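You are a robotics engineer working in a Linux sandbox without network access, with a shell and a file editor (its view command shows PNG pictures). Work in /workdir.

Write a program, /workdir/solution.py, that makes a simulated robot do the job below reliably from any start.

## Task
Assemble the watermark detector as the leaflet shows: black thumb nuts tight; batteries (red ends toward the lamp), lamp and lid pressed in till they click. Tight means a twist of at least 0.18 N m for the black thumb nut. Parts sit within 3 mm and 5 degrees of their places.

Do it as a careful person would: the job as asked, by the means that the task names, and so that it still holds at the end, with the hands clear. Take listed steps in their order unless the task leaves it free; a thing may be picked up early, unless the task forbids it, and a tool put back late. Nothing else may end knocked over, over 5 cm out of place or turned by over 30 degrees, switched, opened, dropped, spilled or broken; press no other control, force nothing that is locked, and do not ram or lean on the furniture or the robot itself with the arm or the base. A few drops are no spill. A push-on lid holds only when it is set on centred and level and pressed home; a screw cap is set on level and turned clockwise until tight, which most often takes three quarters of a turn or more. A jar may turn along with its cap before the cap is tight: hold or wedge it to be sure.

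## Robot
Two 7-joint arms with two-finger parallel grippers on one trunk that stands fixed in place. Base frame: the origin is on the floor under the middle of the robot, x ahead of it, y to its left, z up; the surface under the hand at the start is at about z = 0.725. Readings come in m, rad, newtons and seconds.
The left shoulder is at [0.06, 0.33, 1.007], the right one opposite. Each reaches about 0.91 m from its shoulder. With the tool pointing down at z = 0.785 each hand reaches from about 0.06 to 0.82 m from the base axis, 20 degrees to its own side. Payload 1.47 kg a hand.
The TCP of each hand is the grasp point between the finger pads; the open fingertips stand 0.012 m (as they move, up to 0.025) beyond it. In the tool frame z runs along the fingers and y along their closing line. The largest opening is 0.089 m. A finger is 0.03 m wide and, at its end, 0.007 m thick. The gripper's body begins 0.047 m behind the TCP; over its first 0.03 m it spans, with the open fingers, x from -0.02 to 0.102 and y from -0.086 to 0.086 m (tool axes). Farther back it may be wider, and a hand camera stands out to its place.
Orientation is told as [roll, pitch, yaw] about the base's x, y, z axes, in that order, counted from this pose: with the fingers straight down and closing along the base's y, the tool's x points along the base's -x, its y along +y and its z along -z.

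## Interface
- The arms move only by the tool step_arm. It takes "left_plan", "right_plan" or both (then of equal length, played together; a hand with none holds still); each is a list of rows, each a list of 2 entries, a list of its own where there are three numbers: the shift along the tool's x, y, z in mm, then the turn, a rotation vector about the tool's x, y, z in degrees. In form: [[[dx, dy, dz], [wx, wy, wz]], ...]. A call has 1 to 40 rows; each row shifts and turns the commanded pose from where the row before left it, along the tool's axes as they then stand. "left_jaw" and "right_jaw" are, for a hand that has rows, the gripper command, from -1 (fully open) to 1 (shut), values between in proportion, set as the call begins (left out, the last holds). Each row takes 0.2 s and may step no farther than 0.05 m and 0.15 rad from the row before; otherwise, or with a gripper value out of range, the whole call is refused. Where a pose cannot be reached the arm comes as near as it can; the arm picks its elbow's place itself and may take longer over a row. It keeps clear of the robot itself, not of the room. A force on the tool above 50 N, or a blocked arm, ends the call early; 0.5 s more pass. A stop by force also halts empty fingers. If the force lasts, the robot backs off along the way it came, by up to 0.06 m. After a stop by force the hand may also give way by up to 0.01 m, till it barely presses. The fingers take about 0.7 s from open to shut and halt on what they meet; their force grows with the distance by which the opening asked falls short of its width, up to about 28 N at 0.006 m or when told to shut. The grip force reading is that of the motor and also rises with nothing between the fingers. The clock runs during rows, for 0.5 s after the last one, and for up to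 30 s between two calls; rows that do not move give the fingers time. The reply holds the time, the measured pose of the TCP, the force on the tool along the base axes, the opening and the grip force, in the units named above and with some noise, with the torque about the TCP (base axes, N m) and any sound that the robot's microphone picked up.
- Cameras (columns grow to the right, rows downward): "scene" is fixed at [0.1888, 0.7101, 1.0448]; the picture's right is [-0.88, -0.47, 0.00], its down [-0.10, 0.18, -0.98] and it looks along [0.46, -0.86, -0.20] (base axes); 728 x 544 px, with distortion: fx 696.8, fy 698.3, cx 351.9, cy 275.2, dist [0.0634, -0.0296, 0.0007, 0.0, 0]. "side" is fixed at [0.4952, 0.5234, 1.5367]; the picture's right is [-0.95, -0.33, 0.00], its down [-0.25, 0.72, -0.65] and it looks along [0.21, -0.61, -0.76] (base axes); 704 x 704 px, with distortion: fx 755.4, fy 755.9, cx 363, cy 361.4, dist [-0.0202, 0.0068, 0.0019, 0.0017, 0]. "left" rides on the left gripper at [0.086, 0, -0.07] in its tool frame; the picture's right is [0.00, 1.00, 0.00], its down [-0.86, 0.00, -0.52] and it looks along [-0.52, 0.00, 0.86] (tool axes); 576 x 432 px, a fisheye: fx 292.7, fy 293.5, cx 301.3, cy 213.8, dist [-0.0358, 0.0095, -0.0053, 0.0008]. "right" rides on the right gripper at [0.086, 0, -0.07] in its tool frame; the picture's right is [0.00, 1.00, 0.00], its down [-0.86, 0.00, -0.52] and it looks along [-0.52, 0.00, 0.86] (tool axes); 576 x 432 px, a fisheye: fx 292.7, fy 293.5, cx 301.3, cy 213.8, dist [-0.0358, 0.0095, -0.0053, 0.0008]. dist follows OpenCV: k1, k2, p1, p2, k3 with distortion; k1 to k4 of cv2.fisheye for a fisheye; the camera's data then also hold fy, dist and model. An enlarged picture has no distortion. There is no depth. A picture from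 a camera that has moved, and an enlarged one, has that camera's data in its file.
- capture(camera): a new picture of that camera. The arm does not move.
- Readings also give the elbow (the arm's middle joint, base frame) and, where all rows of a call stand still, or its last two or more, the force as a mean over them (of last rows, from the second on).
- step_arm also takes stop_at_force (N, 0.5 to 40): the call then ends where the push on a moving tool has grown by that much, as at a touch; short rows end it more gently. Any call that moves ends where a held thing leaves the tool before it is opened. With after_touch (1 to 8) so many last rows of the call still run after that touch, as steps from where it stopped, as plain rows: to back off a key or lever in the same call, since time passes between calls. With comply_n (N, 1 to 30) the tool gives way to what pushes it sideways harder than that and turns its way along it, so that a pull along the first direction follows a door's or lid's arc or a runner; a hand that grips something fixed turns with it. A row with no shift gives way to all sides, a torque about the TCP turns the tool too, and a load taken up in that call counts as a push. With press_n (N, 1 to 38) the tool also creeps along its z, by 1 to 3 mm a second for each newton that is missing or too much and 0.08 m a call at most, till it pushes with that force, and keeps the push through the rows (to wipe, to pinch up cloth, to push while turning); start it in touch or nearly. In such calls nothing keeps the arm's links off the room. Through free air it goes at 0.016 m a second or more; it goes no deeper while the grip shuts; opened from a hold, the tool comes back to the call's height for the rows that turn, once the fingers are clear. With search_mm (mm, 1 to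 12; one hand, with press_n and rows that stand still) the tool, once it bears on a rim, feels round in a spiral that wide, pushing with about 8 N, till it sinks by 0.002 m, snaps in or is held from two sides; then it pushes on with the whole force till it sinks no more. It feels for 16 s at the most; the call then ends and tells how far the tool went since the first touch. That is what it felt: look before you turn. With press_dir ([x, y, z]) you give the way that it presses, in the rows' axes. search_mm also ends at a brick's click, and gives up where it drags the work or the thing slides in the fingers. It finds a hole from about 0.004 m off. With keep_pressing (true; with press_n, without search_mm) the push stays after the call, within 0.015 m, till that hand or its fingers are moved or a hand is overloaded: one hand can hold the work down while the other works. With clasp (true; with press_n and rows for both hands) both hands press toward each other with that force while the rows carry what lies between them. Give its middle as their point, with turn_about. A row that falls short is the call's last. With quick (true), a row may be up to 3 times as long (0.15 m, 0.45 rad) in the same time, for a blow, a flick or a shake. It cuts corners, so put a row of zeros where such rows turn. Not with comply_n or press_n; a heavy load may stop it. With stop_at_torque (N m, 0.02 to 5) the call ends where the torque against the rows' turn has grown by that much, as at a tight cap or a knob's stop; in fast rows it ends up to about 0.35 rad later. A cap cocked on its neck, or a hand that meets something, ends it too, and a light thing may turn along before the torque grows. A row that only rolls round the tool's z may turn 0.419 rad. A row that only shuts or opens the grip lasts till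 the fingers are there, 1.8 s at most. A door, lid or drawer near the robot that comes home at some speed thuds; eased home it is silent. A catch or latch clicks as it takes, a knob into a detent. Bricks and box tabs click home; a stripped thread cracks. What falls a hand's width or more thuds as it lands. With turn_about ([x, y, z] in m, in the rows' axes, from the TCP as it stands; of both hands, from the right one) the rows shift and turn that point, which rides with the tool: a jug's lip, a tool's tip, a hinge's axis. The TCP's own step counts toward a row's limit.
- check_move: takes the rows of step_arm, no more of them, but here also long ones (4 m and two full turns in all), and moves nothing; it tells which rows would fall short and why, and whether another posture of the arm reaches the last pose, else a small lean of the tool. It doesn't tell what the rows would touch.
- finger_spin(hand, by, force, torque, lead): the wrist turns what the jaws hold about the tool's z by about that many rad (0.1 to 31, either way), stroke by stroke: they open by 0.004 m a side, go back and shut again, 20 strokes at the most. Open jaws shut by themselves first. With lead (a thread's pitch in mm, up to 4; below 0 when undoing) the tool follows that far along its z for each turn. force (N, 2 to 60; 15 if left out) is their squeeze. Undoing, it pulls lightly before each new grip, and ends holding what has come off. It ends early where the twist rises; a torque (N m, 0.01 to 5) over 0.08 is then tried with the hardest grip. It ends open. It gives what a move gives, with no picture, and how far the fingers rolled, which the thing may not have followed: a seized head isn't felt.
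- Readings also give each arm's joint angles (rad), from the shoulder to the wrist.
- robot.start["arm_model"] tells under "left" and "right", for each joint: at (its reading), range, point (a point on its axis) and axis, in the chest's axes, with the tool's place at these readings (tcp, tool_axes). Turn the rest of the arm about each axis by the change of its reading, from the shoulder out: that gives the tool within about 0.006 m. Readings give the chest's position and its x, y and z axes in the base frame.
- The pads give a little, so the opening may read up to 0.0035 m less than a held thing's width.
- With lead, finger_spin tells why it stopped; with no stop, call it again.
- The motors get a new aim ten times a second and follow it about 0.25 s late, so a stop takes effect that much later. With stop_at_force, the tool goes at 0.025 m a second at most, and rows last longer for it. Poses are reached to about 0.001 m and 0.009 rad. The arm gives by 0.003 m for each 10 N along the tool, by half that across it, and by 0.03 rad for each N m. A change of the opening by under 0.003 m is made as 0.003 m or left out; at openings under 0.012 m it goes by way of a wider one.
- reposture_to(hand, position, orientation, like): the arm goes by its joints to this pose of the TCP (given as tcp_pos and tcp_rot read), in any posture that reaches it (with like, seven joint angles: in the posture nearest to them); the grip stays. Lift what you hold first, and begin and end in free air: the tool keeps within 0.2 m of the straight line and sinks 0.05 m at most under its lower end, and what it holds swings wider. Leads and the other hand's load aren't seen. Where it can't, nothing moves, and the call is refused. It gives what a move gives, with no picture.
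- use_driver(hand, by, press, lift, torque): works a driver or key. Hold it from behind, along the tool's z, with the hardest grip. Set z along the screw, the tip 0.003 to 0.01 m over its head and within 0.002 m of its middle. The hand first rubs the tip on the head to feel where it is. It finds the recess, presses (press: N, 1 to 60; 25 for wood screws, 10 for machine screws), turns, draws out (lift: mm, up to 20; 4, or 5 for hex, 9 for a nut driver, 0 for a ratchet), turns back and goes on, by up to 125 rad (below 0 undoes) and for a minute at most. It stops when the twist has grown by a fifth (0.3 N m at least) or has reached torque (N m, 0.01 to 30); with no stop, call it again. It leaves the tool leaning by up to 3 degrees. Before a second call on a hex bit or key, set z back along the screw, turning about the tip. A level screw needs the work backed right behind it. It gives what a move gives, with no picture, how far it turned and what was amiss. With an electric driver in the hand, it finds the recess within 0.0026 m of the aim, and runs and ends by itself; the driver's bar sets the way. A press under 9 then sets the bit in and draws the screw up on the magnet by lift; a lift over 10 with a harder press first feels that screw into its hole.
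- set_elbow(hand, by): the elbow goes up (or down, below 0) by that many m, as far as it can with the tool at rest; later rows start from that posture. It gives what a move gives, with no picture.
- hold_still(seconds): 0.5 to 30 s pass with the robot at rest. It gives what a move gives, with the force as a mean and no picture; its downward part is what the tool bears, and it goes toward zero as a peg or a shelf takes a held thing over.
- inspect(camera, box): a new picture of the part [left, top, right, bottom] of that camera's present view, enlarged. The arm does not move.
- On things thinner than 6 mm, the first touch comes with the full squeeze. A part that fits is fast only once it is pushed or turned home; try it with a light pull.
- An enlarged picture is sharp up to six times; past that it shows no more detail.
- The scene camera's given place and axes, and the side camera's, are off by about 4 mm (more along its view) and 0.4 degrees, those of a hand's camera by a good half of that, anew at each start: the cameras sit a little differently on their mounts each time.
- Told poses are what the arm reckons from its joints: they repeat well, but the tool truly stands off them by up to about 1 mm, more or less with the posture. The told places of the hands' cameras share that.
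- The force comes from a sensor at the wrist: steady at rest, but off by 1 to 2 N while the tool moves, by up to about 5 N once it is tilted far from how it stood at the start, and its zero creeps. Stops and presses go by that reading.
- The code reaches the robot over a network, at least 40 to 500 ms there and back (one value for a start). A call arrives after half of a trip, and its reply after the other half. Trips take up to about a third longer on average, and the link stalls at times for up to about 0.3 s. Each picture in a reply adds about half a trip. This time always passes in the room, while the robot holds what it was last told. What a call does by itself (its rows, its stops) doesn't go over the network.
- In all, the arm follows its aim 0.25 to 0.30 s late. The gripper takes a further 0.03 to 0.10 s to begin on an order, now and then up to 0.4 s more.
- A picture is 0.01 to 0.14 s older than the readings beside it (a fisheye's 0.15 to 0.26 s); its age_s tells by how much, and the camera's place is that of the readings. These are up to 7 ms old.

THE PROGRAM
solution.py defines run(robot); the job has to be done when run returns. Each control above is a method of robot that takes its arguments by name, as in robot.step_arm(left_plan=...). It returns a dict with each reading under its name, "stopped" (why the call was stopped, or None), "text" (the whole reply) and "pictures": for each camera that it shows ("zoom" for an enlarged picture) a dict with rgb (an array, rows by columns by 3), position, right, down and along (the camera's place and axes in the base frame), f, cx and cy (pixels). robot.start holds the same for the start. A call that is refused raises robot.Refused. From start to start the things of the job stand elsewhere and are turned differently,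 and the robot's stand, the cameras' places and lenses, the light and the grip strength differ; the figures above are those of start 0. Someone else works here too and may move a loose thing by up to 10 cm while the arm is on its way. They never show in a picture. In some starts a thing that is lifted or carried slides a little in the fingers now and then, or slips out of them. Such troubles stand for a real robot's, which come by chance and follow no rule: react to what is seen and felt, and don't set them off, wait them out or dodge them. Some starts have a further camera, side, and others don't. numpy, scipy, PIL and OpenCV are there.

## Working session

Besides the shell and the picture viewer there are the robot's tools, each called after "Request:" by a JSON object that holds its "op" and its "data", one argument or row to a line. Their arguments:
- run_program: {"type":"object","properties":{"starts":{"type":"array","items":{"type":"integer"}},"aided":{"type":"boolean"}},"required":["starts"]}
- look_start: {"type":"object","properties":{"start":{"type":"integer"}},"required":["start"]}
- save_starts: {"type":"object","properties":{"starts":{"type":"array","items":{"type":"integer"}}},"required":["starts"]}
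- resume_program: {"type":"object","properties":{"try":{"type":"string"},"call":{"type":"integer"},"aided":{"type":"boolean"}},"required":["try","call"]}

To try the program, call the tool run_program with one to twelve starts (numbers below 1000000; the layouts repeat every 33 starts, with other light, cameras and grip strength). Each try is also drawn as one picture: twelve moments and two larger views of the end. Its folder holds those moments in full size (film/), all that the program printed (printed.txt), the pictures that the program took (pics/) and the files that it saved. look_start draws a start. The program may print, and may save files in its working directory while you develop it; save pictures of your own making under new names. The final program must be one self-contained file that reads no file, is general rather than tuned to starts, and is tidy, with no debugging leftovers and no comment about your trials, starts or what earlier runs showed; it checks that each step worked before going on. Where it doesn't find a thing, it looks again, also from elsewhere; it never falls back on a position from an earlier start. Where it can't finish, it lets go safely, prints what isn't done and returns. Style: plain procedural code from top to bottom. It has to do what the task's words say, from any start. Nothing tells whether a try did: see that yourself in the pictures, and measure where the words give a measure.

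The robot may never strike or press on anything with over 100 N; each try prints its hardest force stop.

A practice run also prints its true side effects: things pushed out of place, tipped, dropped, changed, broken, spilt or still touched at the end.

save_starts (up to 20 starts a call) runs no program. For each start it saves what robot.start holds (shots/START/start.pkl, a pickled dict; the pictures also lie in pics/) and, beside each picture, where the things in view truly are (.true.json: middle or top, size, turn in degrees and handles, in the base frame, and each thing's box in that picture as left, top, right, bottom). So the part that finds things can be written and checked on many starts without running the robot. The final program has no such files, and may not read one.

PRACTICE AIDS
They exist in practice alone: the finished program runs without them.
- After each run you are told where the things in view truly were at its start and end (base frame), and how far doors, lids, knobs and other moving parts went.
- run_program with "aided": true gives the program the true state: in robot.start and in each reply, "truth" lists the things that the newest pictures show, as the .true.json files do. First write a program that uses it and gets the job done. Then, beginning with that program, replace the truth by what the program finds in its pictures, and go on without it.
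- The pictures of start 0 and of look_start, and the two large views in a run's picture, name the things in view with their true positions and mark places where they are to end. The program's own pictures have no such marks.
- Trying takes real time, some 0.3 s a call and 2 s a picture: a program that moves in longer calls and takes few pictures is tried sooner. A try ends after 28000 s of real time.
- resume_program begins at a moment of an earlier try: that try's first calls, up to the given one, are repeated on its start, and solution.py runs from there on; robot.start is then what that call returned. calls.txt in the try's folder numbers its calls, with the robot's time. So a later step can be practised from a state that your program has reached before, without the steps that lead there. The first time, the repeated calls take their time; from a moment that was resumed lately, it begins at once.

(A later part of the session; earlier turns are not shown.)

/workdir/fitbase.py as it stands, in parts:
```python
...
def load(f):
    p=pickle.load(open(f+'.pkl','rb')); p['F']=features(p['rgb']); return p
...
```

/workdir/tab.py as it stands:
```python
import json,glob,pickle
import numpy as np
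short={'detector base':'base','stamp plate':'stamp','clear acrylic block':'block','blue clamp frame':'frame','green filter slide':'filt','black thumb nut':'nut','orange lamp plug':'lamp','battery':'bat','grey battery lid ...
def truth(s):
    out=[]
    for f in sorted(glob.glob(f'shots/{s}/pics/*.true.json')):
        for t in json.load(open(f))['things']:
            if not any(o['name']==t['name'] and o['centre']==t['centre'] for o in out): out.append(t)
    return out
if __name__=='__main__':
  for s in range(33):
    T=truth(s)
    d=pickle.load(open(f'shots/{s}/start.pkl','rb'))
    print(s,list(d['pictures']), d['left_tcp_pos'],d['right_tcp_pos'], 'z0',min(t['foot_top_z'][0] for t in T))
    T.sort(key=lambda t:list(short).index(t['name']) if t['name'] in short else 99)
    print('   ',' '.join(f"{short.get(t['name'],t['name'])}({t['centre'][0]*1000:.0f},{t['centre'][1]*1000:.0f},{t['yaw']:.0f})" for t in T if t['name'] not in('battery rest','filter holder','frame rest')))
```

View /workdir/start0/pics/000_side.png

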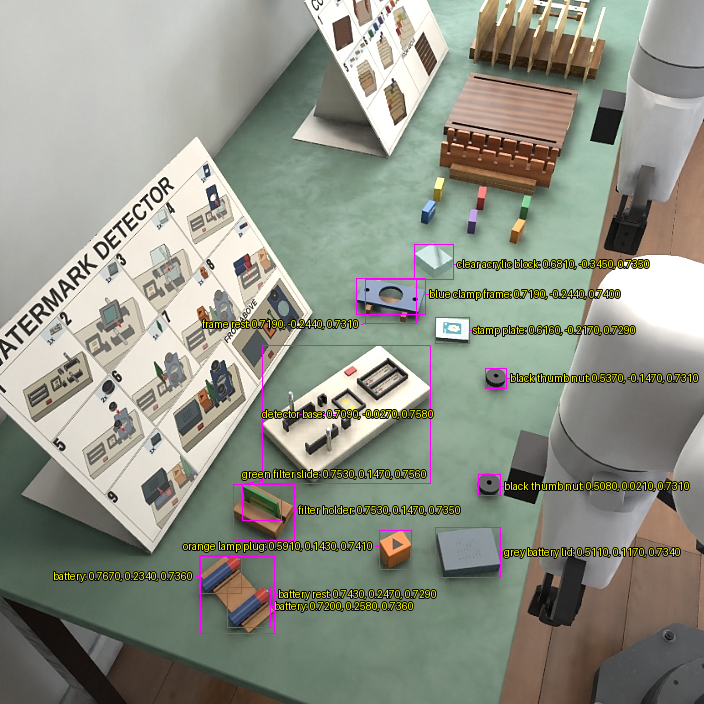

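View /workdir/start0/pics/000_scene.png

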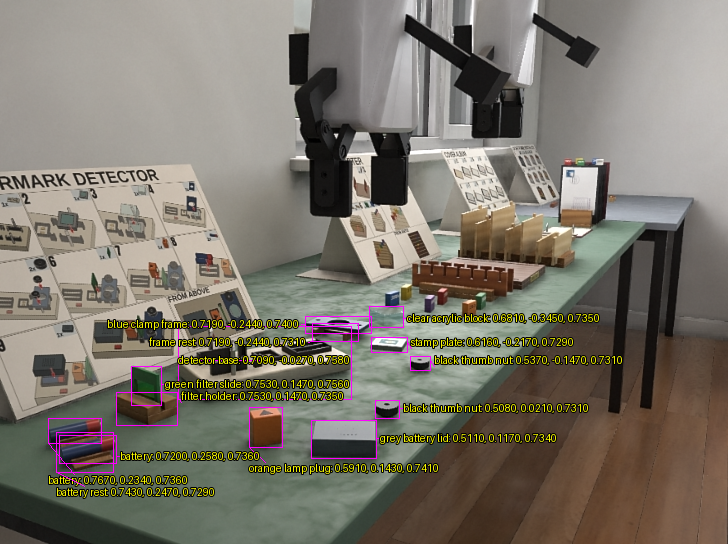

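```bash
cd /workdir && python3 tab.py | grep -v "z0" && cat shots/0/pics/000_side.true.json | head -c 2500; ls runs; cat runs/010_start24/calls.txt | head -20
```

```text
    base(709,-27,61) stamp(616,-217,-77) block(681,-345,-122) frame(719,-244,-86) filt(753,147,-100) nut(537,-147,-176) nut(508,21,-127) lamp(591,143,-43) bat(720,258,-118) bat(767,234,-118) lid(511,117,26)
    base(687,-65,-70) stamp(570,-269,-87) block(581,-350,-120) frame(709,-320,-116) filt(762,109,-108) nut(912,-363,-142) nut(770,-217,-145) lamp(665,118,-77) bat(657,235,-96) bat(709,230,-96) lid(523,52,-156) orange index tab(570,-505,-99) purple index tab(645,-505,-81) green index tab(570,-570,-88)
    base(685,91,-148) stamp(589,-60,-114) block(505,-138,-106) frame(719,-178,-93) filt(797,265,-76) nut(582,-163,-97) nut(676,-45,112) lamp(647,219,-85) bat(757,338,-93) bat(808,335,-93) lid(507,-3,-118) orange index tab(570,-355,-99) purple index tab(645,-355,-81) green index tab(570,-420,-88)
    base(579,66,-151) stamp(526,-170,-80) block(501,-288,-63) frame(634,-163,-80) filt(667,214,-92) nut(431,-22,10) nut(563,-336,-175) lamp(561,246,-53) bat(621,322,-105) bat(672,309,-105) lid(406,289,31) orange index tab(470,-405,-99) purple index tab(545,-405,-82)
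    base(592,15,-75) stamp(509,-162,-72) block(490,-242,-74) frame(650,-160,-101) filt(664,214,-87) nut(415,-9,179) nut(777,-231,-75) lamp(443,68,-65) bat(621,298,-81) bat(672,306,-81) lid(411,209,47) purple index tab(545,-405,-81) orange index tab(470,-405,-99) blue index tab(620,-405,-98)
    base(475,5,-81) stamp(415,-196,-87) block(542,-160,-69) frame(644,-98,-109) filt(645,147,-60) nut(678,-184,109) nut(570,-270,8) lamp(397,185,-95) bat(543,323,-86) bat(595,327,-86) lid(627,22,-21) orange index tab(420,-405,-99) purple index tab(495,-405,-81) blue index tab(570,-405,-98)
    base(497,102,69) stamp(545,-124,-81) block(462,-186,-69) frame(668,-177,-66) filt(662,39,-127) nut(469,-49,104) nut(765,-71,-176) lamp(683,112,-27) bat(715,232,-66) bat(763,253,-66) lid(527,271,-127) orange index tab(520,-455,-99)
    base(554,89,-56) stamp(570,-80,-93) block(574,-223,-92) frame(655,-157,-82) filt(744,215,-86) nut(690,-58,40) nut(682,-264,-109) lamp(645,237,-78) bat(709,327,-88) bat(760,329,-88) lid(479,312,16) orange index tab(520,-355,-99) purple index tab(595,-355,-82)
    base(671,-30,-3) stamp(649,-132,-71) block(550,-134,-111) frame(755,-203,-99) filt(778,71,-107) nut(598,-251,180) nut(622,-322,-121) lamp(656,197,-78) bat(681,320,-88) bat(733,322,-88) lid(598,116,-63)
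    base(699,-95,90) stamp(564,-258,-69) block(491,-286,-96) frame(716,-283,-98) filt(744,122,-76) nut(520,-186,-121) nut(576,-400,-160) lamp(670,91,-81) bat(835,165,-58) bat(879,192,-58) lid(592,193,-5)
    base(546,94,104) stamp(499,-108,-66) block(602,-236,-134) frame(670,-101,-91) filt(760,240,-85) nut(704,-190,55) nut(703,20,-74) lamp(693,175,-92) bat(647,341,-102) bat(697,329,-102) lid(536,318,-27) orange index tab(520,-355,-99)
    base(618,-60,-180) stamp(605,-308,-100) block(698,-358,-82) frame(699,-278,-94) filt(778,-4,-104) nut(509,-174,120) nut(593,-210,125) lamp(750,65,-41) bat(690,216,-87) bat(742,218,-87) lid(526,58,16) orange index tab(570,-505,-99) purple index tab(645,-505,-81) blue index tab(720,-505,-98) green index tab(570,-570,-88)
    base(634,42,76) stamp(500,-113,-103) block(568,-237,-83) frame(732,-213,-107) filt(692,235,-86) nut(481,-219,-127) nut(692,-330,-82) lamp(597,199,-75) bat(707,320,-92) bat(759,319,-92) lid(541,279,-35) orange index tab(520,-405,-99) purple index tab(595,-405,-82)
    base(559,51,-40) stamp(478,-177,-50) block(490,-255,-116) frame(713,-125,-107) filt(726,200,-88) nut(662,-247,-132) nut(726,-255,58) lamp(730,77,-87) bat(690,269,-66) bat(738,290,-66) lid(583,318,36) orange index tab(520,-405,-99) purple index tab(595,-405,-81) green index tab(520,-470,-88)
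    base(602,-37,-177) stamp(623,-162,-88) block(626,-254,-108) frame(729,-182,-110) filt(654,77,-108) nut(546,-191,-54) nut(544,-246,98) lamp(778,197,-81) bat(640,306,-125) bat(683,276,-125) lid(523,95,84) orange index tab(570,-405,-99) purple index tab(645,-405,-81) green index tab(570,-470,-88)
    base(641,-69,157) stamp(474,-84,-101) block(662,-312,-116) frame(680,-229,-80) filt(704,139,-69) nut(469,-326,39) nut(566,-302,-13) lamp(594,118,-33) bat(612,263,-86) bat(664,266,-86) lid(463,47,-164) orange index tab(520,-455,-99) purple index tab(595,-455,-81)
    base(458,16,-77) stamp(516,-155,-83) block(504,-300,-103) frame(670,-182,-105) filt(657,230,-99) nut(574,-312,7) nut(697,-315,-42) lamp(589,217,-33) bat(610,316,-101) bat(661,306,-101) lid(643,36,67) orange index tab(470,-405,-99) purple index tab(545,-405,-81) blue index tab(620,-405,-98) green index tab(470,-470,-88)
    base(661,52,89) stamp(503,-90,-82) block(584,-235,-95) frame(696,-213,-105) filt(733,205,-106) nut(526,78,-67) nut(468,-299,103) lamp(597,222,-92) bat(638,296,-88) bat(690,298,-88) lid(512,176,110) orange index tab(520,-405,-99) purple index tab(595,-405,-81)
    base(505,53,93) stamp(507,-99,-70) block(453,-228,-81) frame(665,-139,-62) filt(650,233,-66) nut(684,47,171) nut(566,-234,-180) lamp(479,211,-66) bat(621,343,-93) bat(672,340,-93) lid(499,327,91) orange index tab(470,-355,-99)
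    base(621,-33,6) stamp(630,-183,-110) block(527,-210,-92) frame(725,-194,-88) filt(669,112,-90) nut(776,-307,-130) nut(787,133,174) lamp(750,179,-98) bat(694,276,-93) bat(746,274,-93) lid(533,285,125) orange index tab(570,-405,-99)
    base(517,189,86) stamp(535,-54,-90) block(576,-237,-66) frame(695,-87,-96) filt(789,138,-65) nut(649,-235,-172) nut(638,48,116) lamp(653,117,-80) bat(741,306,-102) bat(792,294,-102) lid(639,282,141)
    base(551,22,-26) stamp(537,-237,-83) block(539,-332,-71) frame(688,-276,-88) filt(724,143,-125) nut(657,-151,146) nut(716,-87,1) lamp(757,32,-78) bat(699,220,-90) bat(751,220,-90) lid(577,232,-101) orange index tab(520,-455,-99)
    base(556,-205,7) stamp(559,-336,-85) block(606,-445,-66) frame(661,-351,-102) filt(624,-23,-63) nut(702,-499,-3) nut(459,-349,61) lamp(705,19,-45) bat(617,147,-127) bat(658,116,-127) lid(487,-80,178) orange index tab(520,-555,-99) purple index tab(595,-555,-81) green index tab(520,-620,-88)
    base(514,-60,166) stamp(579,-288,-82) block(464,-318,-102) frame(745,-291,-101) filt(731,14,-105) nut(620,-186,121) nut(647,-425,-117) lamp(494,46,-84) bat(592,224,-113) bat(640,204,-113) lid(697,-69,59) purple index tab(595,-505,-81) orange index tab(520,-505,-99) blue index tab(670,-505,-98) red index tab(595,-570,-83)
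    base(459,79,20) stamp(460,-136,-55) block(357,-169,-96) frame(599,-70,-63) filt(614,291,-115) nut(576,-146,3) nut(463,-38,83) lamp(628,127,-95) bat(446,324,-79) bat(497,334,-79) lid(366,239,11) purple index tab(495,-355,-81) orange index tab(420,-355,-99)
    base(659,-7,-95) stamp(559,-158,-87) block(671,-284,-75) frame(673,-196,-71) filt(668,265,-91) nut(545,-66,-90) nut(446,-79,-149) lamp(627,156,-32) bat(743,310,-64) bat(790,333,-64) lid(470,74,-25) orange index tab(520,-405,-99) purple index tab(595,-405,-81) blue index tab(670,-405,-98) green index tab(520,-470,-88)
    base(582,-90,179) stamp(407,-169,-60) block(596,-389,-82) frame(625,-286,-118) filt(645,20,-93) nut(732,-360,-52) nut(503,-407,15) lamp(542,53,-38) bat(651,169,-81) bat(702,177,-81) lid(453,68,36) orange index tab(470,-505,-99) purple index tab(545,-505,-81)
    base(583,-127,153) stamp(552,-306,-66) block(530,-409,-100) frame(748,-349,-86) filt(759,-28,-92) nut(753,-213,71) nut(684,-416,-12) lamp(587,75,-47) bat(720,174,-109) bat(769,156,-109) lid(509,34,-157)
    base(537,57,-144) stamp(483,-115,-50) block(618,-261,-117) frame(658,-172,-72) filt(729,248,-78) nut(660,-331,-140) nut(715,-31,99) lamp(697,170,-48) bat(543,292,-63) bat(589,316,-63) lid(715,73,28) orange index tab(520,-405,-99) purple index tab(595,-405,-81) green index tab(520,-470,-88)
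    base(658,-99,133) stamp(463,-184,-115) block(494,-349,-98) frame(676,-325,-75) filt(728,96,-126) nut(560,-343,-62) nut(713,-433,48) lamp(530,119,-81) bat(593,227,-108) bat(643,211,-108) lid(490,-56,-127) purple index tab(595,-505,-81) orange index tab(520,-505,-99)
    base(702,-23,-96) stamp(523,-156,-77) block(676,-190,-86) frame(783,-189,-72) filt(766,181,-80) nut(605,-176,-36) nut(668,-279,-7) lamp(669,169,-73) bat(670,263,-93) bat(722,260,-93) lid(520,-51,100) orange index tab(570,-455,-99) purple index tab(645,-455,-81) green index tab(570,-520,-88) blue index tab(720,-455,-98)
    base(600,40,63) stamp(528,-210,-107) block(529,-298,-127) frame(670,-179,-63) filt(642,204,-85) nut(414,-9,156) nut(681,-263,-130) lamp(555,225,-40) bat(701,291,-100) bat(752,281,-100) lid(439,119,15) orange index tab(470,-405,-99) purple index tab(545,-405,-81) blue index tab(620,-405,-98)
    base(552,50,-177) stamp(486,-150,-109) block(595,-306,-79) frame(643,-221,-115) filt(666,155,-87) nut(409,9,-11) nut(593,-130,-37) lamp(568,167,-84) bat(641,224,-59) bat(686,251,-59) lid(495,220,161) orange index tab(470,-455,-99) purple index tab(545,-455,-81)
{"time_s": 0.0, "things": [{"name": "detector base", "centre": [0.709, -0.027, 0.758], "size": [0.205, 0.104, 0.066], "yaw": 61.0, "tilt": 0, "foot_top_z": [0.725, 0.791], "box": [262, 345, 430, 483]}, {"name": "stamp plate", "centre": [0.616, -0.217, 0.729], "size": [0.04, 0.048, 0.008], "yaw": -77.0, "tilt": 0, "foot_top_z": [0.725, 0.733], "box": [435, 317, 469, 343]}, {"name": "clear acrylic block", "centre": [0.681, -0.345, 0.735], "size": [0.04, 0.048, 0.02], "yaw": -122.0, "tilt": 0, "foot_top_z": [0.725, 0.745], "box": [414, 244, 453, 279]}, {"name": "blue clamp frame", "centre": [0.719, -0.244, 0.74], "size": [0.048, 0.094, 0.006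], "yaw": -86.0, "tilt": 0, "foot_top_z": [0.737, 0.743], "box": [356, 278, 425, 314]}, {"name": "green filter slide", "centre": [0.753, 0.147, 0.756], "size": [0.004, 0.048, 0.042], "yaw": -100.0, "tilt": 0, "foot_top_z": [0.735, 0.777], "box": [242, 484, 281, 520]}, {"name": "black thumb nut", "centre": [0.537, -0.147, 0.731], "size": [0.026, 0.026, 0.013], "yaw": -176.0, "tilt": 0, "foot_top_z": [0.725, 0.738], "box": [485, 368, 506, 388]}, {"name": "black thumb nut", "centre": [0.508, 0.021, 0.731], "size": [0.026, 0.026, 0.013], "yaw": -127.0, "tilt": 0, "foot_top_z": [0.725, 0.738], "box": [478, 474, 500, 495]}, {"name": "orange lamp plug", "centre": [0.591, 0.143, 0.741], "size": [0.026, 0.03, 0.032], "yaw": -43.0, "tilt": 0, "foot_top_z": [0.725, 0.757], "box": [379, 530, 411, 569]}, {"name": "battery", "centre": [0.72, 0.258, 0.736], "size": [0.05, 0.014, 0.014], "yaw": -118.0, "tilt": 7, "foot_top_z": [0.728, 0.744], "box": [227, 587, 270, 627]}, {"name": "battery", "centre": [0.767, 0.234, 0.736], "size": [0.05, 0.014, 0.014], "yaw": -118.0, "tilt": 7, "foot_top_z": [0.728, 0.744], "box": [199, 555, 241, 593]}, {"name": "grey battery lid", "centre": [0.511, 0.117, 0.734], "size": [0.064, 0.047, 0.019], "yaw": 26.0, "tilt": 0, "foot_top_z": [0.725, 0.744], "box": [435, 527, 500, 577]}, {"name": "battery rest", "centre": [0.743, 0.247, 0.729], "size": [0.036, 0.09, 0.008], "yaw": -118.0, "tilt": 0, "foot_top_z": [0.725, 0.732], "box": [200, 556, 274, 633]}, {"name": "filter holder", "centre": [0.753, 0.147, 0.735], "size": [0.06, 0.04, 0.02], "yaw": -10.0, "tilt": 0, "foot_top_z": [0.725, 0.745], "box": [233, 484, 294, 540]}, {"name": "frame rest", "centre": [0.719, -0.244, 0.731], "size": [0.068, 0.062, 0.012], "yaw": -86.0, "tilt": 0, "foot_top_z": [0.725, 0.737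], "box": [365, 279, 416, 323]}]}003_start0
004_start0
005_start0
006_start0
007_start16
008_start16
009_start16
010_start24
1 2.7 s step_arm
2 5.3 s step_arm
3 7.4 s step_arm
4 8.8 s step_arm
5 9.0 s inspect
6 12.5 s step_arm
7 13.5 s step_arm
8 14.9 s step_arm
9 15.3 s inspect
10 16.4 s step_arm
11 17.7 s step_arm
12 19.1 s step_arm
13 19.4 s inspect
14 20.5 s step_arm
15 22.2 s step_arm
16 23.6 s step_arm
17 23.9 s inspect
18 27.6 s step_arm
19 28.9 s step_arm
20 29.1 s inspect
```

```bash
cd /workdir && ls runs/003_start0 runs/004_start0 runs/005_start0 runs/010_start24 | head -120; cat mont.py
```

```text
runs/003_start0:
c0.pkl
c0.png
calls.txt
film
film.png
pics
printed.txt
solution.py
z0.pkl
z0.png
z1.pkl
z1.png
z2.pkl
z2.png
z3.pkl
z3.png
z4.pkl
z4.png
z_side.pkl
z_side.png

runs/004_start0:
c00.pkl
c00.png
c01.pkl
c01.png
c10.pkl
c10.png
c11.pkl
c11.png
calls.txt
film
film.png
pics
printed.txt
solution.py
z000.pkl
z000.png
z001.pkl
z001.png
z002.pkl
z002.png
z003.pkl
z003.png
z010.pkl
z010.png
z011.pkl
z011.png
z012.pkl
z012.png
z013.pkl
z013.png
z100.pkl
z100.png
z101.pkl
z101.png
z102.pkl
z102.png
z103.pkl
z103.png
z110.pkl
z110.png
z111.pkl
z111.png
z112.pkl
z112.png
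z113.pkl
z113.png

runs/005_start0:
bat.pkl
bat.png
block.pkl
block.png
calls.txt
cl.pkl
cl.png
cr.pkl
cr.png
film
film.png
frame.pkl
frame.png
l0.pkl
l0.png
l1.pkl
l1.png
lamp.pkl
lamp.png
lid.pkl
lid.png
nut.pkl
nut.png
pics
printed.txt
r0.pkl
r0.png
r1.pkl
r1.png
r2.pkl
r2.png
solution.py
stamp.pkl
stamp.png

runs/010_start24:
T.pkl
base0.pkl
base0.png
base1.pkl
base1.png
base2.pkl
base2.png
base3.pkl
base3.png
base4.pkl
base4.png
base5.pkl
base5.png
import sys,cv2,numpy as np
# usage: mont.py out cols scale rot files...
out,cols,sc,rot=sys.argv[1],int(sys.argv[2]),float(sys.argv[3]),int(sys.argv[4])
ims=[cv2.imread(f) for f in sys.argv[5:]]
if rot: ims=[cv2.rotate(i,cv2.ROTATE_180) for i in ims]
ims=[cv2.resize(i,None,fx=sc,fy=sc,interpolation=cv2.INTER_AREA if sc<1 else cv2.INTER_CUBIC) for i in ims]
H=max(i.shape[0] for i in ims);W=max(i.shape[1] for i in ims)
rows=(len(ims)+cols-1)//cols
M=np.zeros((rows*H,cols*W,3),np.uint8)
for k,(i,f) in enumerate(zip(ims,sys.argv[5:])):
    y,x=k//cols*H,k%cols*W; M[y:y+i.shape[0],x:x+i.shape[1]]=i
    cv2.putText(M,f.split('/')[-1][:-4],(x+3,y+12),0,0.45,(0,255,255),1)
cv2.imwrite(out,M)
```

```bash
cd /workdir && python3 mont.py /tmp/m.png 3 0.8 0 runs/003_start0/z[0-4].png runs/005_start0/stamp.png
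```

```text
(no output)
```

View /tmp/m.png

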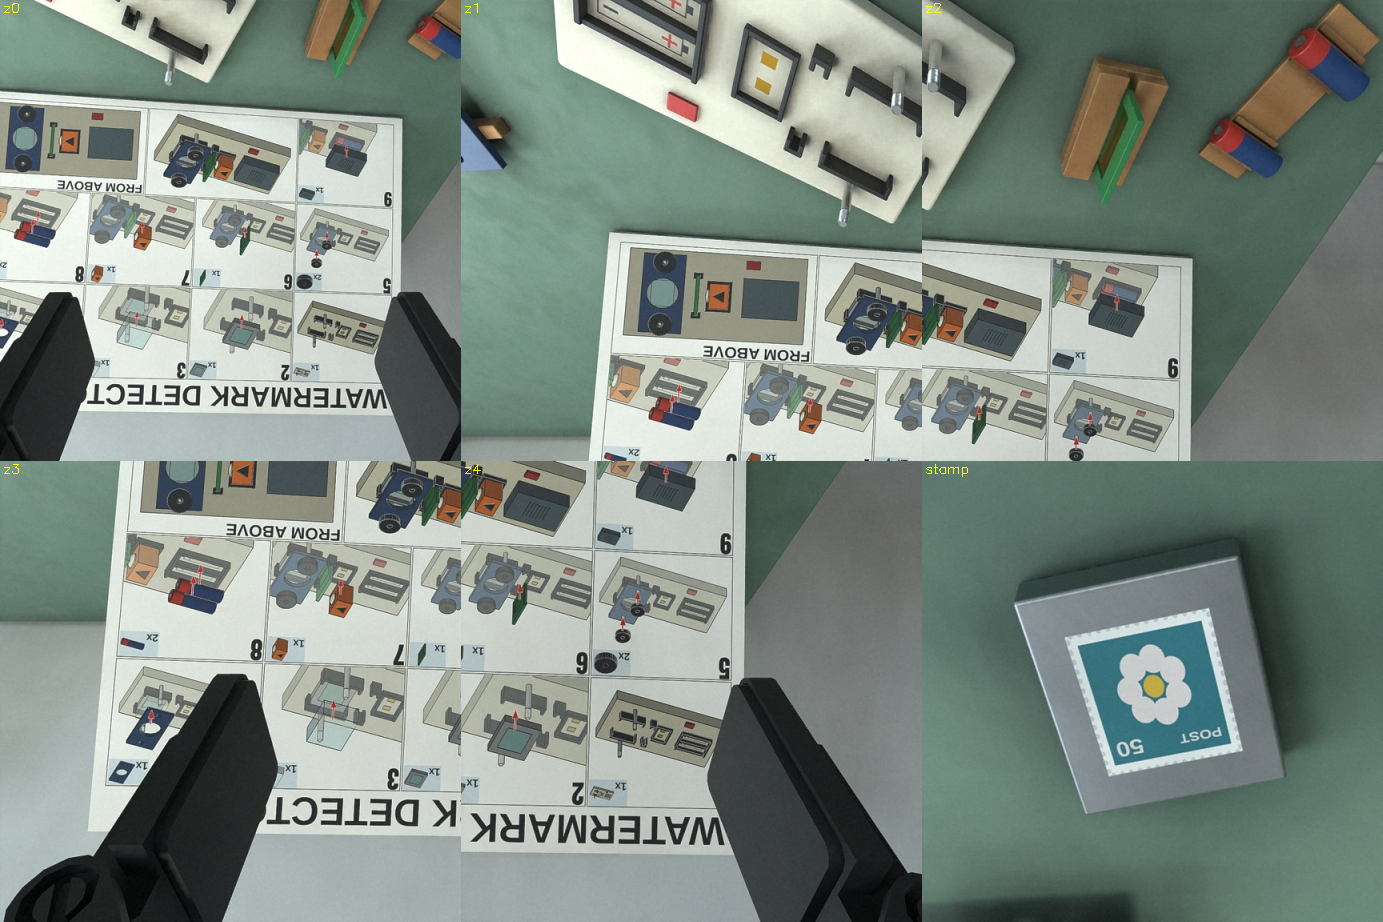

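```bash
cd /workdir && for r in 006_start0 008_start16 009_start16; do echo == $r; sed -n '/^def run/,$p' runs/$r/solution.py | head -50; head -c 3500 runs/$r/printed.txt; done
```

```text
== 006_start0
def run(robot):
    init(robot)
    h='right'
    def raw(pl,**kw):
        r=robot.step_arm(right_plan=pl,**kw); S['last']=r
        print(r['clock'],pl[0],len(pl),r['right_tcp_pos'],r['right_tcp_rot'],r['right_contact_force'],r['right_finger_gap'],r['right_gripper_force'],r['stopped']); return r
    Z=[[0,0,0],[0,0,0]]
    go(h,[0.55,-0.2,0.85],down(0))
    for i in range(4): raw([Z])
    r=robot.hold_still(seconds=2); print(r['text'])
    for d in (1,1,1,-1,-1,-1,0.3,0.3,0.3,0.3,-0.3,-0.3,-0.3,-0.3):
        raw([[[d,0,0],[0,0,0]]])
    for d in (0.5,0.5,0.5,-0.5,-0.5,-0.5):
        raw([[[0,d,0],[0,0,0]]])
    for d in (0.2,0.2,0.2,-0.2,-0.2,-0.2):
        raw([[[0,0,0],[0,0,d]]])
    for i in range(3):
        raw([[[0,0,20],[0,0,0]]]*2); raw([Z]*2); raw([[[0,0,-20],[0,0,0]]]*2); raw([Z]*2)
    for j in (0,0.5,0.55,0.8,1,-0.5,-1):
        raw([Z],right_jaw=j)
    print(robot.check_move(right_plan=[[[-300,0,0],[0,0,0]]]))
    print(robot.check_move(right_plan=[[[0,0,0],[0,0,-120]]]))
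    print(robot.check_move(right_plan=[[[0,0,0],[0,0,120]]]))
go right [ 0.55 -0.2   0.85] -> [0.5502, -0.2, 0.8507] [0.0, 0.0, 0.0] [0.0, 0.0, 0.0] None []
4.2 [[0, 0, 0], [0, 0, 0]] 1 [0.549, -0.2006, 0.8492] [0.0, 0.002, 0.0] [-0.3, 0.0, 0.0] 0.0888 0.0 None
5.0 [[0, 0, 0], [0, 0, 0]] 1 [0.5493, -0.2005, 0.8496] [0.0, 0.0, 0.0] [-0.2, 0.2, 0.1] 0.0888 0.0 None
5.8 [[0, 0, 0], [0, 0, 0]] 1 [0.5492, -0.2005, 0.8496] [0.0, 0.0, 0.0] [-0.1, 0.1, 0.1] 0.0888 0.1 None
6.6 [[0, 0, 0], [0, 0, 0]] 1 [0.5492, -0.2005, 0.8496] [0.0, 0.0, 0.0] [-0.1, 0.2, 0.2] 0.0888 0.0 None
clock: 9.2
left_tcp_pos: [0.4365, 0.2265, 0.9952]
left_tcp_rot: [0.0, 0.0, 0.0]
left_contact_force: [0.1, 0.0, 0.1]
left_mean force: [0.12, 0.04, 0.06]
left_torque: [0.0, 0.02, 0.0]
left_finger_gap: 0.0888
left_gripper_force: 0.0
left_joint angles: [0.588, -0.297, -0.288, 2.25, -0.089, 1.178, -2.796]
left_elbow: [0.0369, 0.3631, 1.3019]
right_tcp_pos: [0.5492, -0.2005, 0.8496]
right_tcp_rot: [0.0, 0.0, 0.0]
right_contact_force: [-0.3, 0.1, 0.1]
right_mean force: [-0.24, 0.1, 0.13]
right_torque: [-0.02, -0.05, 0.0]
right_finger_gap: 0.0888
right_gripper_force: 0.0
right_joint angles: [0.838, 0.325, -0.613, 2.054, 0.251, 0.834, -3.061]
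right_elbow: [0.172, -0.25, 1.271]
chest position: [0.0001, 0.0001, 1.0069]
chest axes: [[1.0, 0.0, 0.0], [0.0, 1.0, 0.0], [0.0, 0.0, 1.0]]
10.0 [[1, 0, 0], [0, 0, 0]] 1 [0.5484, -0.2009, 0.8494] [0.0, 0.0, 0.0] [-0.1, 0.1, -0.1] 0.0888 0.1 None
10.8 [[1, 0, 0], [0, 0, 0]] 1 [0.5479, -0.1997, 0.8495] [0.0, 0.0, 0.0] [-0.2, 0.3, -0.1] 0.0888 0.0 None
11.6 [[1, 0, 0], [0, 0, 0]] 1 [0.5468, -0.2003, 0.8494] [0.0, 0.0, 0.0] [0.2, 0.2, -0.2] 0.0888 0.0 None
12.4 [[-1, 0, 0], [0, 0, 0]] 1 [0.5469, -0.2003, 0.8495] [0.0, 0.0, 0.0] [0.1, 0.3, -0.1] 0.0888 0.1 None
13.2 [[-1, 0, 0], [0, 0, 0]] 1 [0.5483, -0.2009, 0.8496] [0.0, 0.0, 0.0] [0.3, 0.3, -0.3] 0.0888 0.0 None
14.0 [[-1, 0, 0], [0, 0, 0]] 1 [0.5496, -0.2003, 0.8497] [0.0, 0.0, 0.0] [0.4, 0.2, -0.4] 0.0888 0.0 None
14.8 [[0.3, 0, 0], [0, 0, 0]] 1 [0.5494, -0.2004, 0.8495] [0.0, 0.0, 0.0] [0.4, 0.2, -0.4] 0.0888 0.1 None
15.6 [[0.3, 0, 0], [0, 0, 0]] 1 [0.5495, -0.2004, 0.8496] [0.0, 0.0, 0.0] [0.4, 0.2, -0.4] 0.0888 0.1 None
16.4 [[0.3, 0, 0], [0, 0, 0]] 1 [0.5495, -0.2004, 0.8496] [0.0, 0.0, 0.0] [0.4, 0.2, -0.4] 0.0888 0.1 None
17.2 [[0.3, 0, 0], [0, 0, 0]] 1 [0.5482, -0.201, 0.8494] [0.0, 0.0, 0.0] [0.5, 0.4, -0.4] 0.0888 0.1 None
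18.0 [[-0.3, 0, 0], [0, 0, 0]] 1 [0.5483, -0.2009, 0.8496] [0.0, 0.0, 0.0] [0.6, 0.3, -0.3] 0.0888 0.0 None
18.8 [[-0.3, 0, 0], [0, 0, 0]] 1 [0.5495, -0.2002, 0.8497] [0.0, 0.0, 0.0] [0.5, 0.3, -0.5] 0.0888 0.1 None
19.6 [[-0.3, 0, 0], [0, 0, 0]] 1 [0.5493, -0.2003, 0.8496] [0.0, 0.0, 0.0] [0.4, 0.4, -0.4] 0.0888 0.1 None
20.4 [[-0.3, 0, 0], [0, 0, 0]] 1 [0.5494, -0.2003, 0.8496] [0.0, 0.0, 0.0] [0.5, 0.4, -0.6] 0.0888 0.1 None
21.2 [[0, 0.5, 0], [0, 0, 0]] 1 [0.5494, -0.2003, 0.8496] [0.0, 0.0, 0.0] [0.4, 0.2, -0.4] 0.0888 0.1 None
22.0 [[0, 0.5, 0], [0, 0, 0]] 1 [0.5504, -0.1998, 0.8495] [0.0, 0.0, 0.0] [0.1, 0.2, -0.2] 0.0888 0.0 None
22.8 [[0, 0.5, 0], [0, 0, 0]] 1 [0.5497, -0.1987, 0.8493] [0.0, 0.0, 0.0] [0.1, 0.2, -0.3] 0.0888 0.0 None
23.6 [[0, -0.5, 0], [0, 0, 0]] 1 [0.5498, -0.1988, 0.8494] [0.0, 0.0, 0.0] [0.2, 0.1, -0.3] 0.0888 0.0 None
24.4 [[0, -0.5, 0], [0, 0, 0]] 1 [0.5503, -0.1999, 0.8494] [0.0, 0.0, 0.0] [-0.2, 0.3, -0.3] 0.0888 0.0 None
25.2 [[0, -0.5, 0], [0, 0, 0]] 1 [0.5493, -0.2004, 0.8496] [0.0, 0.0, 0.0] [-0.4, 0.3, -0.3] 0.0888 0.1 None
26.0 [[0, 0, 0], [0, 0, 0.2]] 1 [0.5494, -0.2003, 0.8497] [0.0, 0== 008_start16
def run(robot):
    init(robot)
    Z=[[0,0,0],[0,0,0]]
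    c=np.array([0.458,0.016,0.725]); a=np.radians(-77); u=np.array([np.cos(a),np.sin(a),0]); up=np.array([0,0,1.])
    go('left',[0.35,0.55,1.05])
    h='right'
    def still(n=3,**kw):
        r=robot.step_arm(right_plan=[Z]*n,**kw); S['last']=r
        print('still',r['right_tcp_pos'],r['right_tcp_rot'],r.get('right_mean force'),r['right_torque'],r['right_finger_gap'],r['right_gripper_force'])
    # touch the table, the plate
    go(h,[0.45,-0.25,0.80],down(0),jaw=1); still()
    go(h,[0.45,-0.25,0.757],step=0.02); still()
    go(h,[0.45,-0.25,0.745],step=0.001,stop_at_force=3); still()
    go(h,[0.45,-0.25,0.85])
    p=c+u*0.064
    go(h,p+up*0.125,down(-77)); go(h,p+up*0.055,step=0.02); still()
    go(h,p+up*0.040,step=0.001,stop_at_force=3); still()
    go(h,p+up*0.125)
    p=c-u*0.066
    go(h,p+up*0.125,jaw=1-0.050/0.0445); still()
    go(h,p+up*0.049,step=0.01,stop_at_force=5); still()
    still(1,right_jaw=1); still()
    go(h,p+up*0.052,step=0.002); still()
    go(h,p+up*0.060,step=0.002); still()
    go(h,p+up*0.049,step=0.002); still()
    go(h,p+up*0.049+[-0.07,-0.04,0],step=0.005); still()
    go(h,p+up*0.049+[-0.07,-0.04,0],down(-77+40),step=0.005); still()
    still(1,right_jaw=1-0.050/0.0445)
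    go(h,p+up*0.2+[-0.07,-0.04,0])
go left [0.35 0.55 1.05] -> [0.3503, 0.5493, 1.0511] [0.002, 0.0, 0.0] [0.2, 0.1, 0.0] None []
go right [ 0.45 -0.25  0.8 ] -> [0.4498, -0.2497, 0.8] [0.002, 0.003, 0.003] [0.3, 0.0, -0.2] None []
still [0.4501, -0.2498, 0.8001] [0.002, 0.0, 0.002] [0.0, -0.11, 0.02] [0.03, 0.0, 0.01] 0.0 22.9
go right [ 0.45  -0.25   0.757] -> [0.4501, -0.2503, 0.7573] [0.004, 0.0, 0.002] [0.3, 0.0, 0.4] None []
still [0.4496, -0.2506, 0.757] [0.002, 0.0, 0.002] [0.12, -0.29, -0.02] [0.03, 0.03, 0.0] 0.0 22.8
go right [ 0.45  -0.25   0.745] -> [0.4499, -0.25, 0.7498] [0.002, 0.0, 0.002] [0.1, -0.2, -0.3] stopped in row 11 (right hand): the force on the tool changed by as much as was asked; the commanded pose now lies on the row's line, as far along as the tool got []
still [0.4499, -0.2501, 0.7498] [0.002, 0.0, 0.002] [0.14, -0.07, 0.15] [0.03, 0.05, 0.01] 0.0 22.5
go right [ 0.45 -0.25  0.85] -> [0.4504, -0.25, 0.8493] [0.002, -0.003, 0.002] [0.1, -0.2, 0.1] None []
go right [ 0.4724 -0.0464  0.85  ] -> [0.4727, -0.0461, 0.8502] [-0.007, -0.001, -1.349] [0.4, 0.1, -0.2] None []
go right [ 0.4724 -0.0464  0.78  ] -> [0.4724, -0.0465, 0.7796] [-0.007, 0.0, -1.349] [0.3, 0.0, 0.2] None []
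still [0.4724, -0.0467, 0.7799] [-0.007, 0.0, -1.349] [0.2, 0.02, 0.12] [-0.02, 0.0, 0.01] 0.0 22.9
go right [ 0.4724 -0.0464  0.765 ] -> [0.4724, -0.0464, 0.7715] [-0.007, 0.0, -1.349] [0.2, -0.3, -0.1] stopped in row 11 (right hand): the force on the tool changed by as much as was asked; the commanded pose now lies on the row's line, as far along as the tool got []
still [0.4725, -0.0464, 0.7715] [-0.007, 0.0, -1.349] [0.19, -0.12, 0.19] [0.02, 0.04, 0.01] 0.0 22.9
go right [ 0.4724 -0.0464  0.85  ] -> [0.4722, -0.0472, 0.8493] [-0.003, 0.0, -1.349] [0.2, -0.2, 0.0] None []
go right [0.4432 0.0803 0.85  ] -> [0.4427, 0.0806, 0.8503] [-0.005, 0.0, -1.344] [-0.1, -0.2, -0.3] None []
still [0.4424, 0.0804, 0.8506] [-0.005, 0.0, -1.344] [0.01, -0.06, -0.12] [0.0, 0.03, 0.0] 0.0499 0.0
go right [0.4432 0.0803 0.774 ] -> [0.4425, 0.081, 0.7744] [-0.005, 0.0, -1.344] [0.3, -0.1, 0.0] None []
still [0.4423, 0.0809, 0.7744] [-0.005, 0.0, -1.344] [0.01, -0.11, 0.1] [0.0, 0.0, 0.01] 0.0499 0.0
still [0.4428, 0.0811, 0.7744] [-0.002, 0.002, -1.344] [0.07, -0.53, 1.29] [-0.2, 0.02, -0.07] 0.04 27.1
still [0.4428, 0.0811, 0.7744] [-0.002, 0.002, -1.344] [-0.02, -0.77, 2.53] [-0.18, 0.06, -0.07] 0.04 28.2
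go right [0.4432 0.0803 0.777 ] -> [0.4431, 0.0799, 0.7747] [-0.002, 0.002, -1.346] [0.0, 0.3, -3.8] None []
still [0.4434, 0.0799, 0.775] [-0.002, 0.004, -1.346] [-0.41, -0.32, -3.8] [0.06, 0.04, -0.1] 0.04 28.3
go right [0.4432 0.0803 0.785 ] -> [0.4431, 0.0804, 0.7864] [-0.004, 0.002, -1.344] [0.2, -0.4, -5.0] None []
still [0.443, 0.0805, 0.7876] [-0.005, -0.009, -1.344] [-0.03, -0.25, -4.3] [-0.04, 0.09, -0.02] 0.04 27.8
go right [0.4432 0.0803 0.774 ] -> [0.4433, 0.0814, 0.7755] [-0.009, -0.016, -1.344] [0.6, 1.7, 0.9] None []
still [0.4432, 0.0814, 0.7755] [-0.009, -0.016, -1.344] [0.89, 2.14, 1.38] [-0.31, 0.15, -0.01] 0.04 28.4
go right [0.3732 0.0403 0.774 ] -> [0.4226, 0.0728, 0.7783] [0.0, 0.004, -1.338] [0.0, 0.1, 2.3] stopped in row 5 (right hand): the held thing left the tool; the commanded pose is now the measured one []
still [0.4226, 0.0728, 0.7783] [0.0, 0.004, -1.338] [0.2, -0.07, 1.81] [-0.01, 0.0, 0.01] 0.0 22.7
go right [0.3732 0.0403 0.774 ] -> [0.3734, 0.04, 0.7736] [0.003, 0.002, -0.644] [0.2, -0.1, -0.2] None []
still [0.3737, 0.0401, 0.7736] [0.004, 0.00== 009_start16
def run(robot):
    init(robot)
    Z=[[0,0,0],[0,0,0]]
    c=np.array([0.458,0.016,0.725]); a=np.radians(-77); u=np.array([np.cos(a),np.sin(a),0]); up=np.array([0,0,1.])
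    go('left',[0.35,0.55,1.05])
    h='right'
    def still(n=3,**kw):
        r=robot.step_arm(right_plan=[Z]*n,**kw); S['last']=r
        print('still',r['right_tcp_pos'],r['right_tcp_rot'],r.get('right_mean force'),r['right_torque'],r['right_finger_gap'],r['right_gripper_force'])
    p=c-u*0.064
    go(h,p+up*0.125,down(-77),jaw=1-0.050/0.0445); still()
    go(h,p+up*0.047,step=0.01,stop_at_force=5); still()
    still(1,right_jaw=1); still()
    pic=robot.capture(camera=h)['pictures'][h]; save('f0',pic)
    r=robot.inspect(camera=h,box=[200,220,400,420]); save('z0',r['pictures']['zoom'])
    d=np.array([-0.07,-0.05,0])
    go(h,p+up*0.047+d/2,step=0.005); still()
    go(h,p+up*0.047+d,step=0.005); still()
    go(h,p+up*0.047+d,down(-77+20),step=0.005); still()
    go(h,p+up*0.047+d,down(-77+40),step=0.005); still()
    still(1,right_jaw=1-0.050/0.0445)
    go(h,p+up*0.2+d)
go left [0.35 0.55 1.05] -> [0.3508, 0.5494, 1.0511] [0.002, 0.0, 0.0] [0.2, 0.0, -0.1] None []
go right [0.4436 0.0784 0.85  ] -> [0.4433, 0.0778, 0.8491] [-0.007, 0.0, -1.347] [0.1, 0.1, 0.1] None []
still [0.4435, 0.0777, 0.849] [-0.005, 0.0, -1.346] [0.02, -0.14, -0.01] [0.05, 0.01, 0.01] 0.0499 0.0
go right [0.4436 0.0784 0.772 ] -> [0.4439, 0.0786, 0.7719] [-0.007, 0.0, -1.346] [-0.2, -0.4, 0.0] None []
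still [0.444, 0.0787, 0.7723] [-0.007, 0.0, -1.346] [-0.08, -0.23, -0.08] [0.04, -0.02, 0.0] 0.0499 0.1
still [0.4437, 0.0787, 0.7723] [-0.006, 0.0, -1.345] [-0.18, -0.21, 0.22] [0.17, 0.17, 0.07] 0.04 27.5
still [0.4438, 0.0787, 0.7723] [-0.007, 0.0, -1.347] [-0.8, 0.01, 0.44] [-0.15, 0.05, -0.26] 0.04 28.2
go right [0.4086 0.0534 0.772 ] -> [0.4098, 0.0532, 0.7723] [-0.002, 0.004, -1.342] [0.9, 0.2, 1.8] None []
still [0.409, 0.0534, 0.772] [-0.003, 0.0, -1.342] [-0.09, -0.25, 2.8] [-0.06, -0.18, 0.2] 0.04 28.0
go right [0.3736 0.0284 0.772 ] -> [0.3737, 0.0279, 0.7723] [-0.003, 0.002, -1.342] [1.3, 1.7, -0.2] None []
still [0.3732, 0.0279, 0.7723] [-0.005, 0.0, -1.344] [0.03, -0.31, 1.11] [0.03, 0.13, 0.04] 0.04 28.0
go right [0.3736 0.0284 0.772 ] -> [0.3744, 0.0291, 0.7722] [0.005, -0.003, -1.002] [-2.9, -2.3, 4.4] None []
still [0.3744, 0.0291, 0.7722] [0.003, -0.002, -1.0] [-1.0, -0.73, 2.91] [0.32, 0.16, -0.06] 0.04 28.1
go right [0.3736 0.0284 0.772 ] -> [0.3732, 0.028, 0.7721] [0.002, 0.0, -0.653] [-2.3, -1.3, 3.9] None []
still [0.3732, 0.028, 0.772] [0.0, 0.002, -0.646] [-0.54, -0.89, 2.87] [0.1, -0.03, -0.12] 0.04 27.8
still [0.3729, 0.028, 0.7709] [0.0, 0.002, -0.637] [-0.09, -0.25, 0.71] [0.0, -0.04, 0.01] 0.0497 0.0
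go right [0.3736 0.0284 0.925 ] -> [0.3728, 0.029, 0.925] [0.001, 0.0, -0.637] [0.0, 0.3, 0.1] None []
```

```bash
cd /workdir && python3 -c "
import pickle
d=pickle.load(open('shots/0/start.pkl','rb'))
print([k for k in d]); print(d['text']); import json; print(json.dumps(d['arm_model']['left']))
print({k:v for k,v in d['pictures']['left'].items() if k!='rgb'})
import numpy as np
for s in range(0,33,4):
    d=pickle.load(open(f'shots/{s}/start.pkl','rb')); print(s,d['chest position'],d['chest axes'],d['left_tcp_pos'],d['right_tcp_pos'])
"
```

```text
['stopped', 'text', 'clock', 'left_tcp_pos', 'left_tcp_rot', 'left_contact_force', 'left_torque', 'left_finger_gap', 'left_gripper_force', 'left_joint angles', 'left_elbow', 'right_tcp_pos', 'right_tcp_rot', 'right_contact_force', 'right_torque', 'right_finger_gap', 'right_gripper_force', 'right_joint angles', 'right_elbow', 'chest position', 'chest axes', 'pictures', 'arm_model']
clock: 0.0
left_tcp_pos: [0.4365, 0.2265, 0.9952]
left_tcp_rot: [0.0, 0.0, 0.0]
left_contact_force: [0.0, 0.0, 0.0]
left_torque: [0.0, 0.0, 0.0]
left_finger_gap: 0.0888
left_gripper_force: 0.0
left_joint angles: [0.588, -0.295, -0.288, 2.25, -0.089, 1.178, -2.796]
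left_elbow: [0.0369, 0.3631, 1.3019]
right_tcp_pos: [0.4408, -0.1415, 1.0486]
right_tcp_rot: [0.0, 0.0, 0.0]
right_contact_force: [0.0, 0.0, 0.0]
right_torque: [0.0, 0.0, 0.0]
right_finger_gap: 0.0888
right_gripper_force: 0.0
right_joint angles: [1.456, -0.305, -0.867, 1.998, -0.237, 1.351, -2.478]
right_elbow: [0.093, -0.39, 1.2969]
chest position: [0.0001, 0.0001, 1.0069]
chest axes: [[1.0, 0.0004, 0.0], [-0.0004, 1.0, 0.0], [0.0, 0.0, 1.0]]
{"at": [0.58765, -0.29566, -0.2878, 2.24938, -0.08936, 1.17792, -2.79532], "range": [[-3.05433, 3.05433], [-2.02458, 2.05949], [-3.05433, 3.05433], [-0.05236, 3.15905], [-3.05433, 3.05433], [-1.65806, 3.10669], [-3.05433, 3.05433]], "point": [[0.06, 0.33, 0.0], [0.06, 0.33, 0.0], [-0.011, 0.3773, 0.2803], [0.0373, 0.363, 0.295], [0.3651, 0.2522, 0.2351], [0.3651, 0.2522, 0.2351], [0.4365, 0.2264, 0.1381]], "axis": [[0.0, 0.0, -1.0], [0.5545, 0.8322, 0.0], [0.2425, -0.1616, -0.9566], [0.3057, 0.9485, -0.0827], [-0.869, 0.3135, 0.3829], [0.3393, 0.9407, -0.0002], [0.0002, 0.0002, 1.0]], "slides": [false, false, false, false, false, false, false], "tcp": [0.4365, 0.2263, -0.0117], "tool_axes": [[-1.0, -0.0001, 0.0002], [-0.0001, 1.0, -0.0002], [-0.0002, -0.0002, -1.0]]}
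{'position': array([0.3502, 0.2261, 1.0654]), 'right': array([-0.0016,  1.    ,  0.0017]), 'down': array([8.557e-01, 4.000e-04, 5.174e-01]), 'along': array([ 0.5175,  0.0023, -0.8557]), 'f': 292.7, 'cx': 301.3, 'cy': 213.8, 'fy': 293.5, 'dist': array([-0.0358,  0.0095, -0.0053,  0.0008]), 'model': 'fisheye', 'age_s': 0.255}
0 [0.0001, 0.0001, 1.0069] [[1.0, 0.0004, 0.0], [-0.0004, 1.0, 0.0], [0.0, 0.0, 1.0]] [0.4365, 0.2265, 0.9952] [0.4408, -0.1415, 1.0486]
4 [0.0001, -0.0, 1.0069] [[1.0, 0.0004, 0.0], [-0.0004, 1.0, 0.0], [0.0, 0.0, 1.0]] [0.5487, 0.3084, 1.0108] [0.5447, -0.2401, 0.9873]
8 [-0.0001, 0.0, 1.0072] [[1.0, 0.0004, 0.0], [-0.0004, 1.0, 0.0], [0.0, 0.0, 1.0]] [0.417, 0.2006, 1.0338] [0.4405, -0.1416, 1.0608]
12 [-0.0001, -0.0001, 1.0069] [[1.0, 0.0, 0.0], [0.0, 1.0, 0.0], [0.0, 0.0, 1.0]] [0.4819, 0.23, 1.0001] [0.4473, -0.1194, 1.0275]
16 [-0.0001, 0.0001, 1.0071] [[1.0, 0.0004, 0.0], [-0.0004, 1.0, 0.0], [0.0, 0.0, 1.0]] [0.4166, 0.2012, 1.0776] [0.4308, -0.1688, 1.0179]
20 [0.0, 0.0002, 1.007] [[1.0, 0.0, 0.0], [0.0, 1.0, 0.0], [0.0, 0.0, 1.0]] [0.436, 0.3462, 1.0086] [0.3868, -0.0621, 1.067]
24 [-0.0, -0.0001, 1.0071] [[1.0, 0.0004, 0.0], [-0.0004, 1.0, 0.0], [0.0, 0.0, 1.0]] [0.5603, 0.3601, 1.0203] [0.458, -0.0679, 1.0087]
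28 [0.0001, -0.0, 1.007] [[1.0, 0.0004, 0.0], [-0.0004, 1.0, 0.0], [0.0, 0.0, 1.0]] [0.4071, 0.2203, 1.0778] [0.4364, -0.1564, 1.0277]
32 [0.0001, -0.0, 1.007] [[1.0, 0.0004, 0.0], [-0.0004, 1.0, 0.0], [0.0, 0.0, 1.0]] [0.4117, 0.2111, 1.0468] [0.4398, -0.1444, 1.0206]
```

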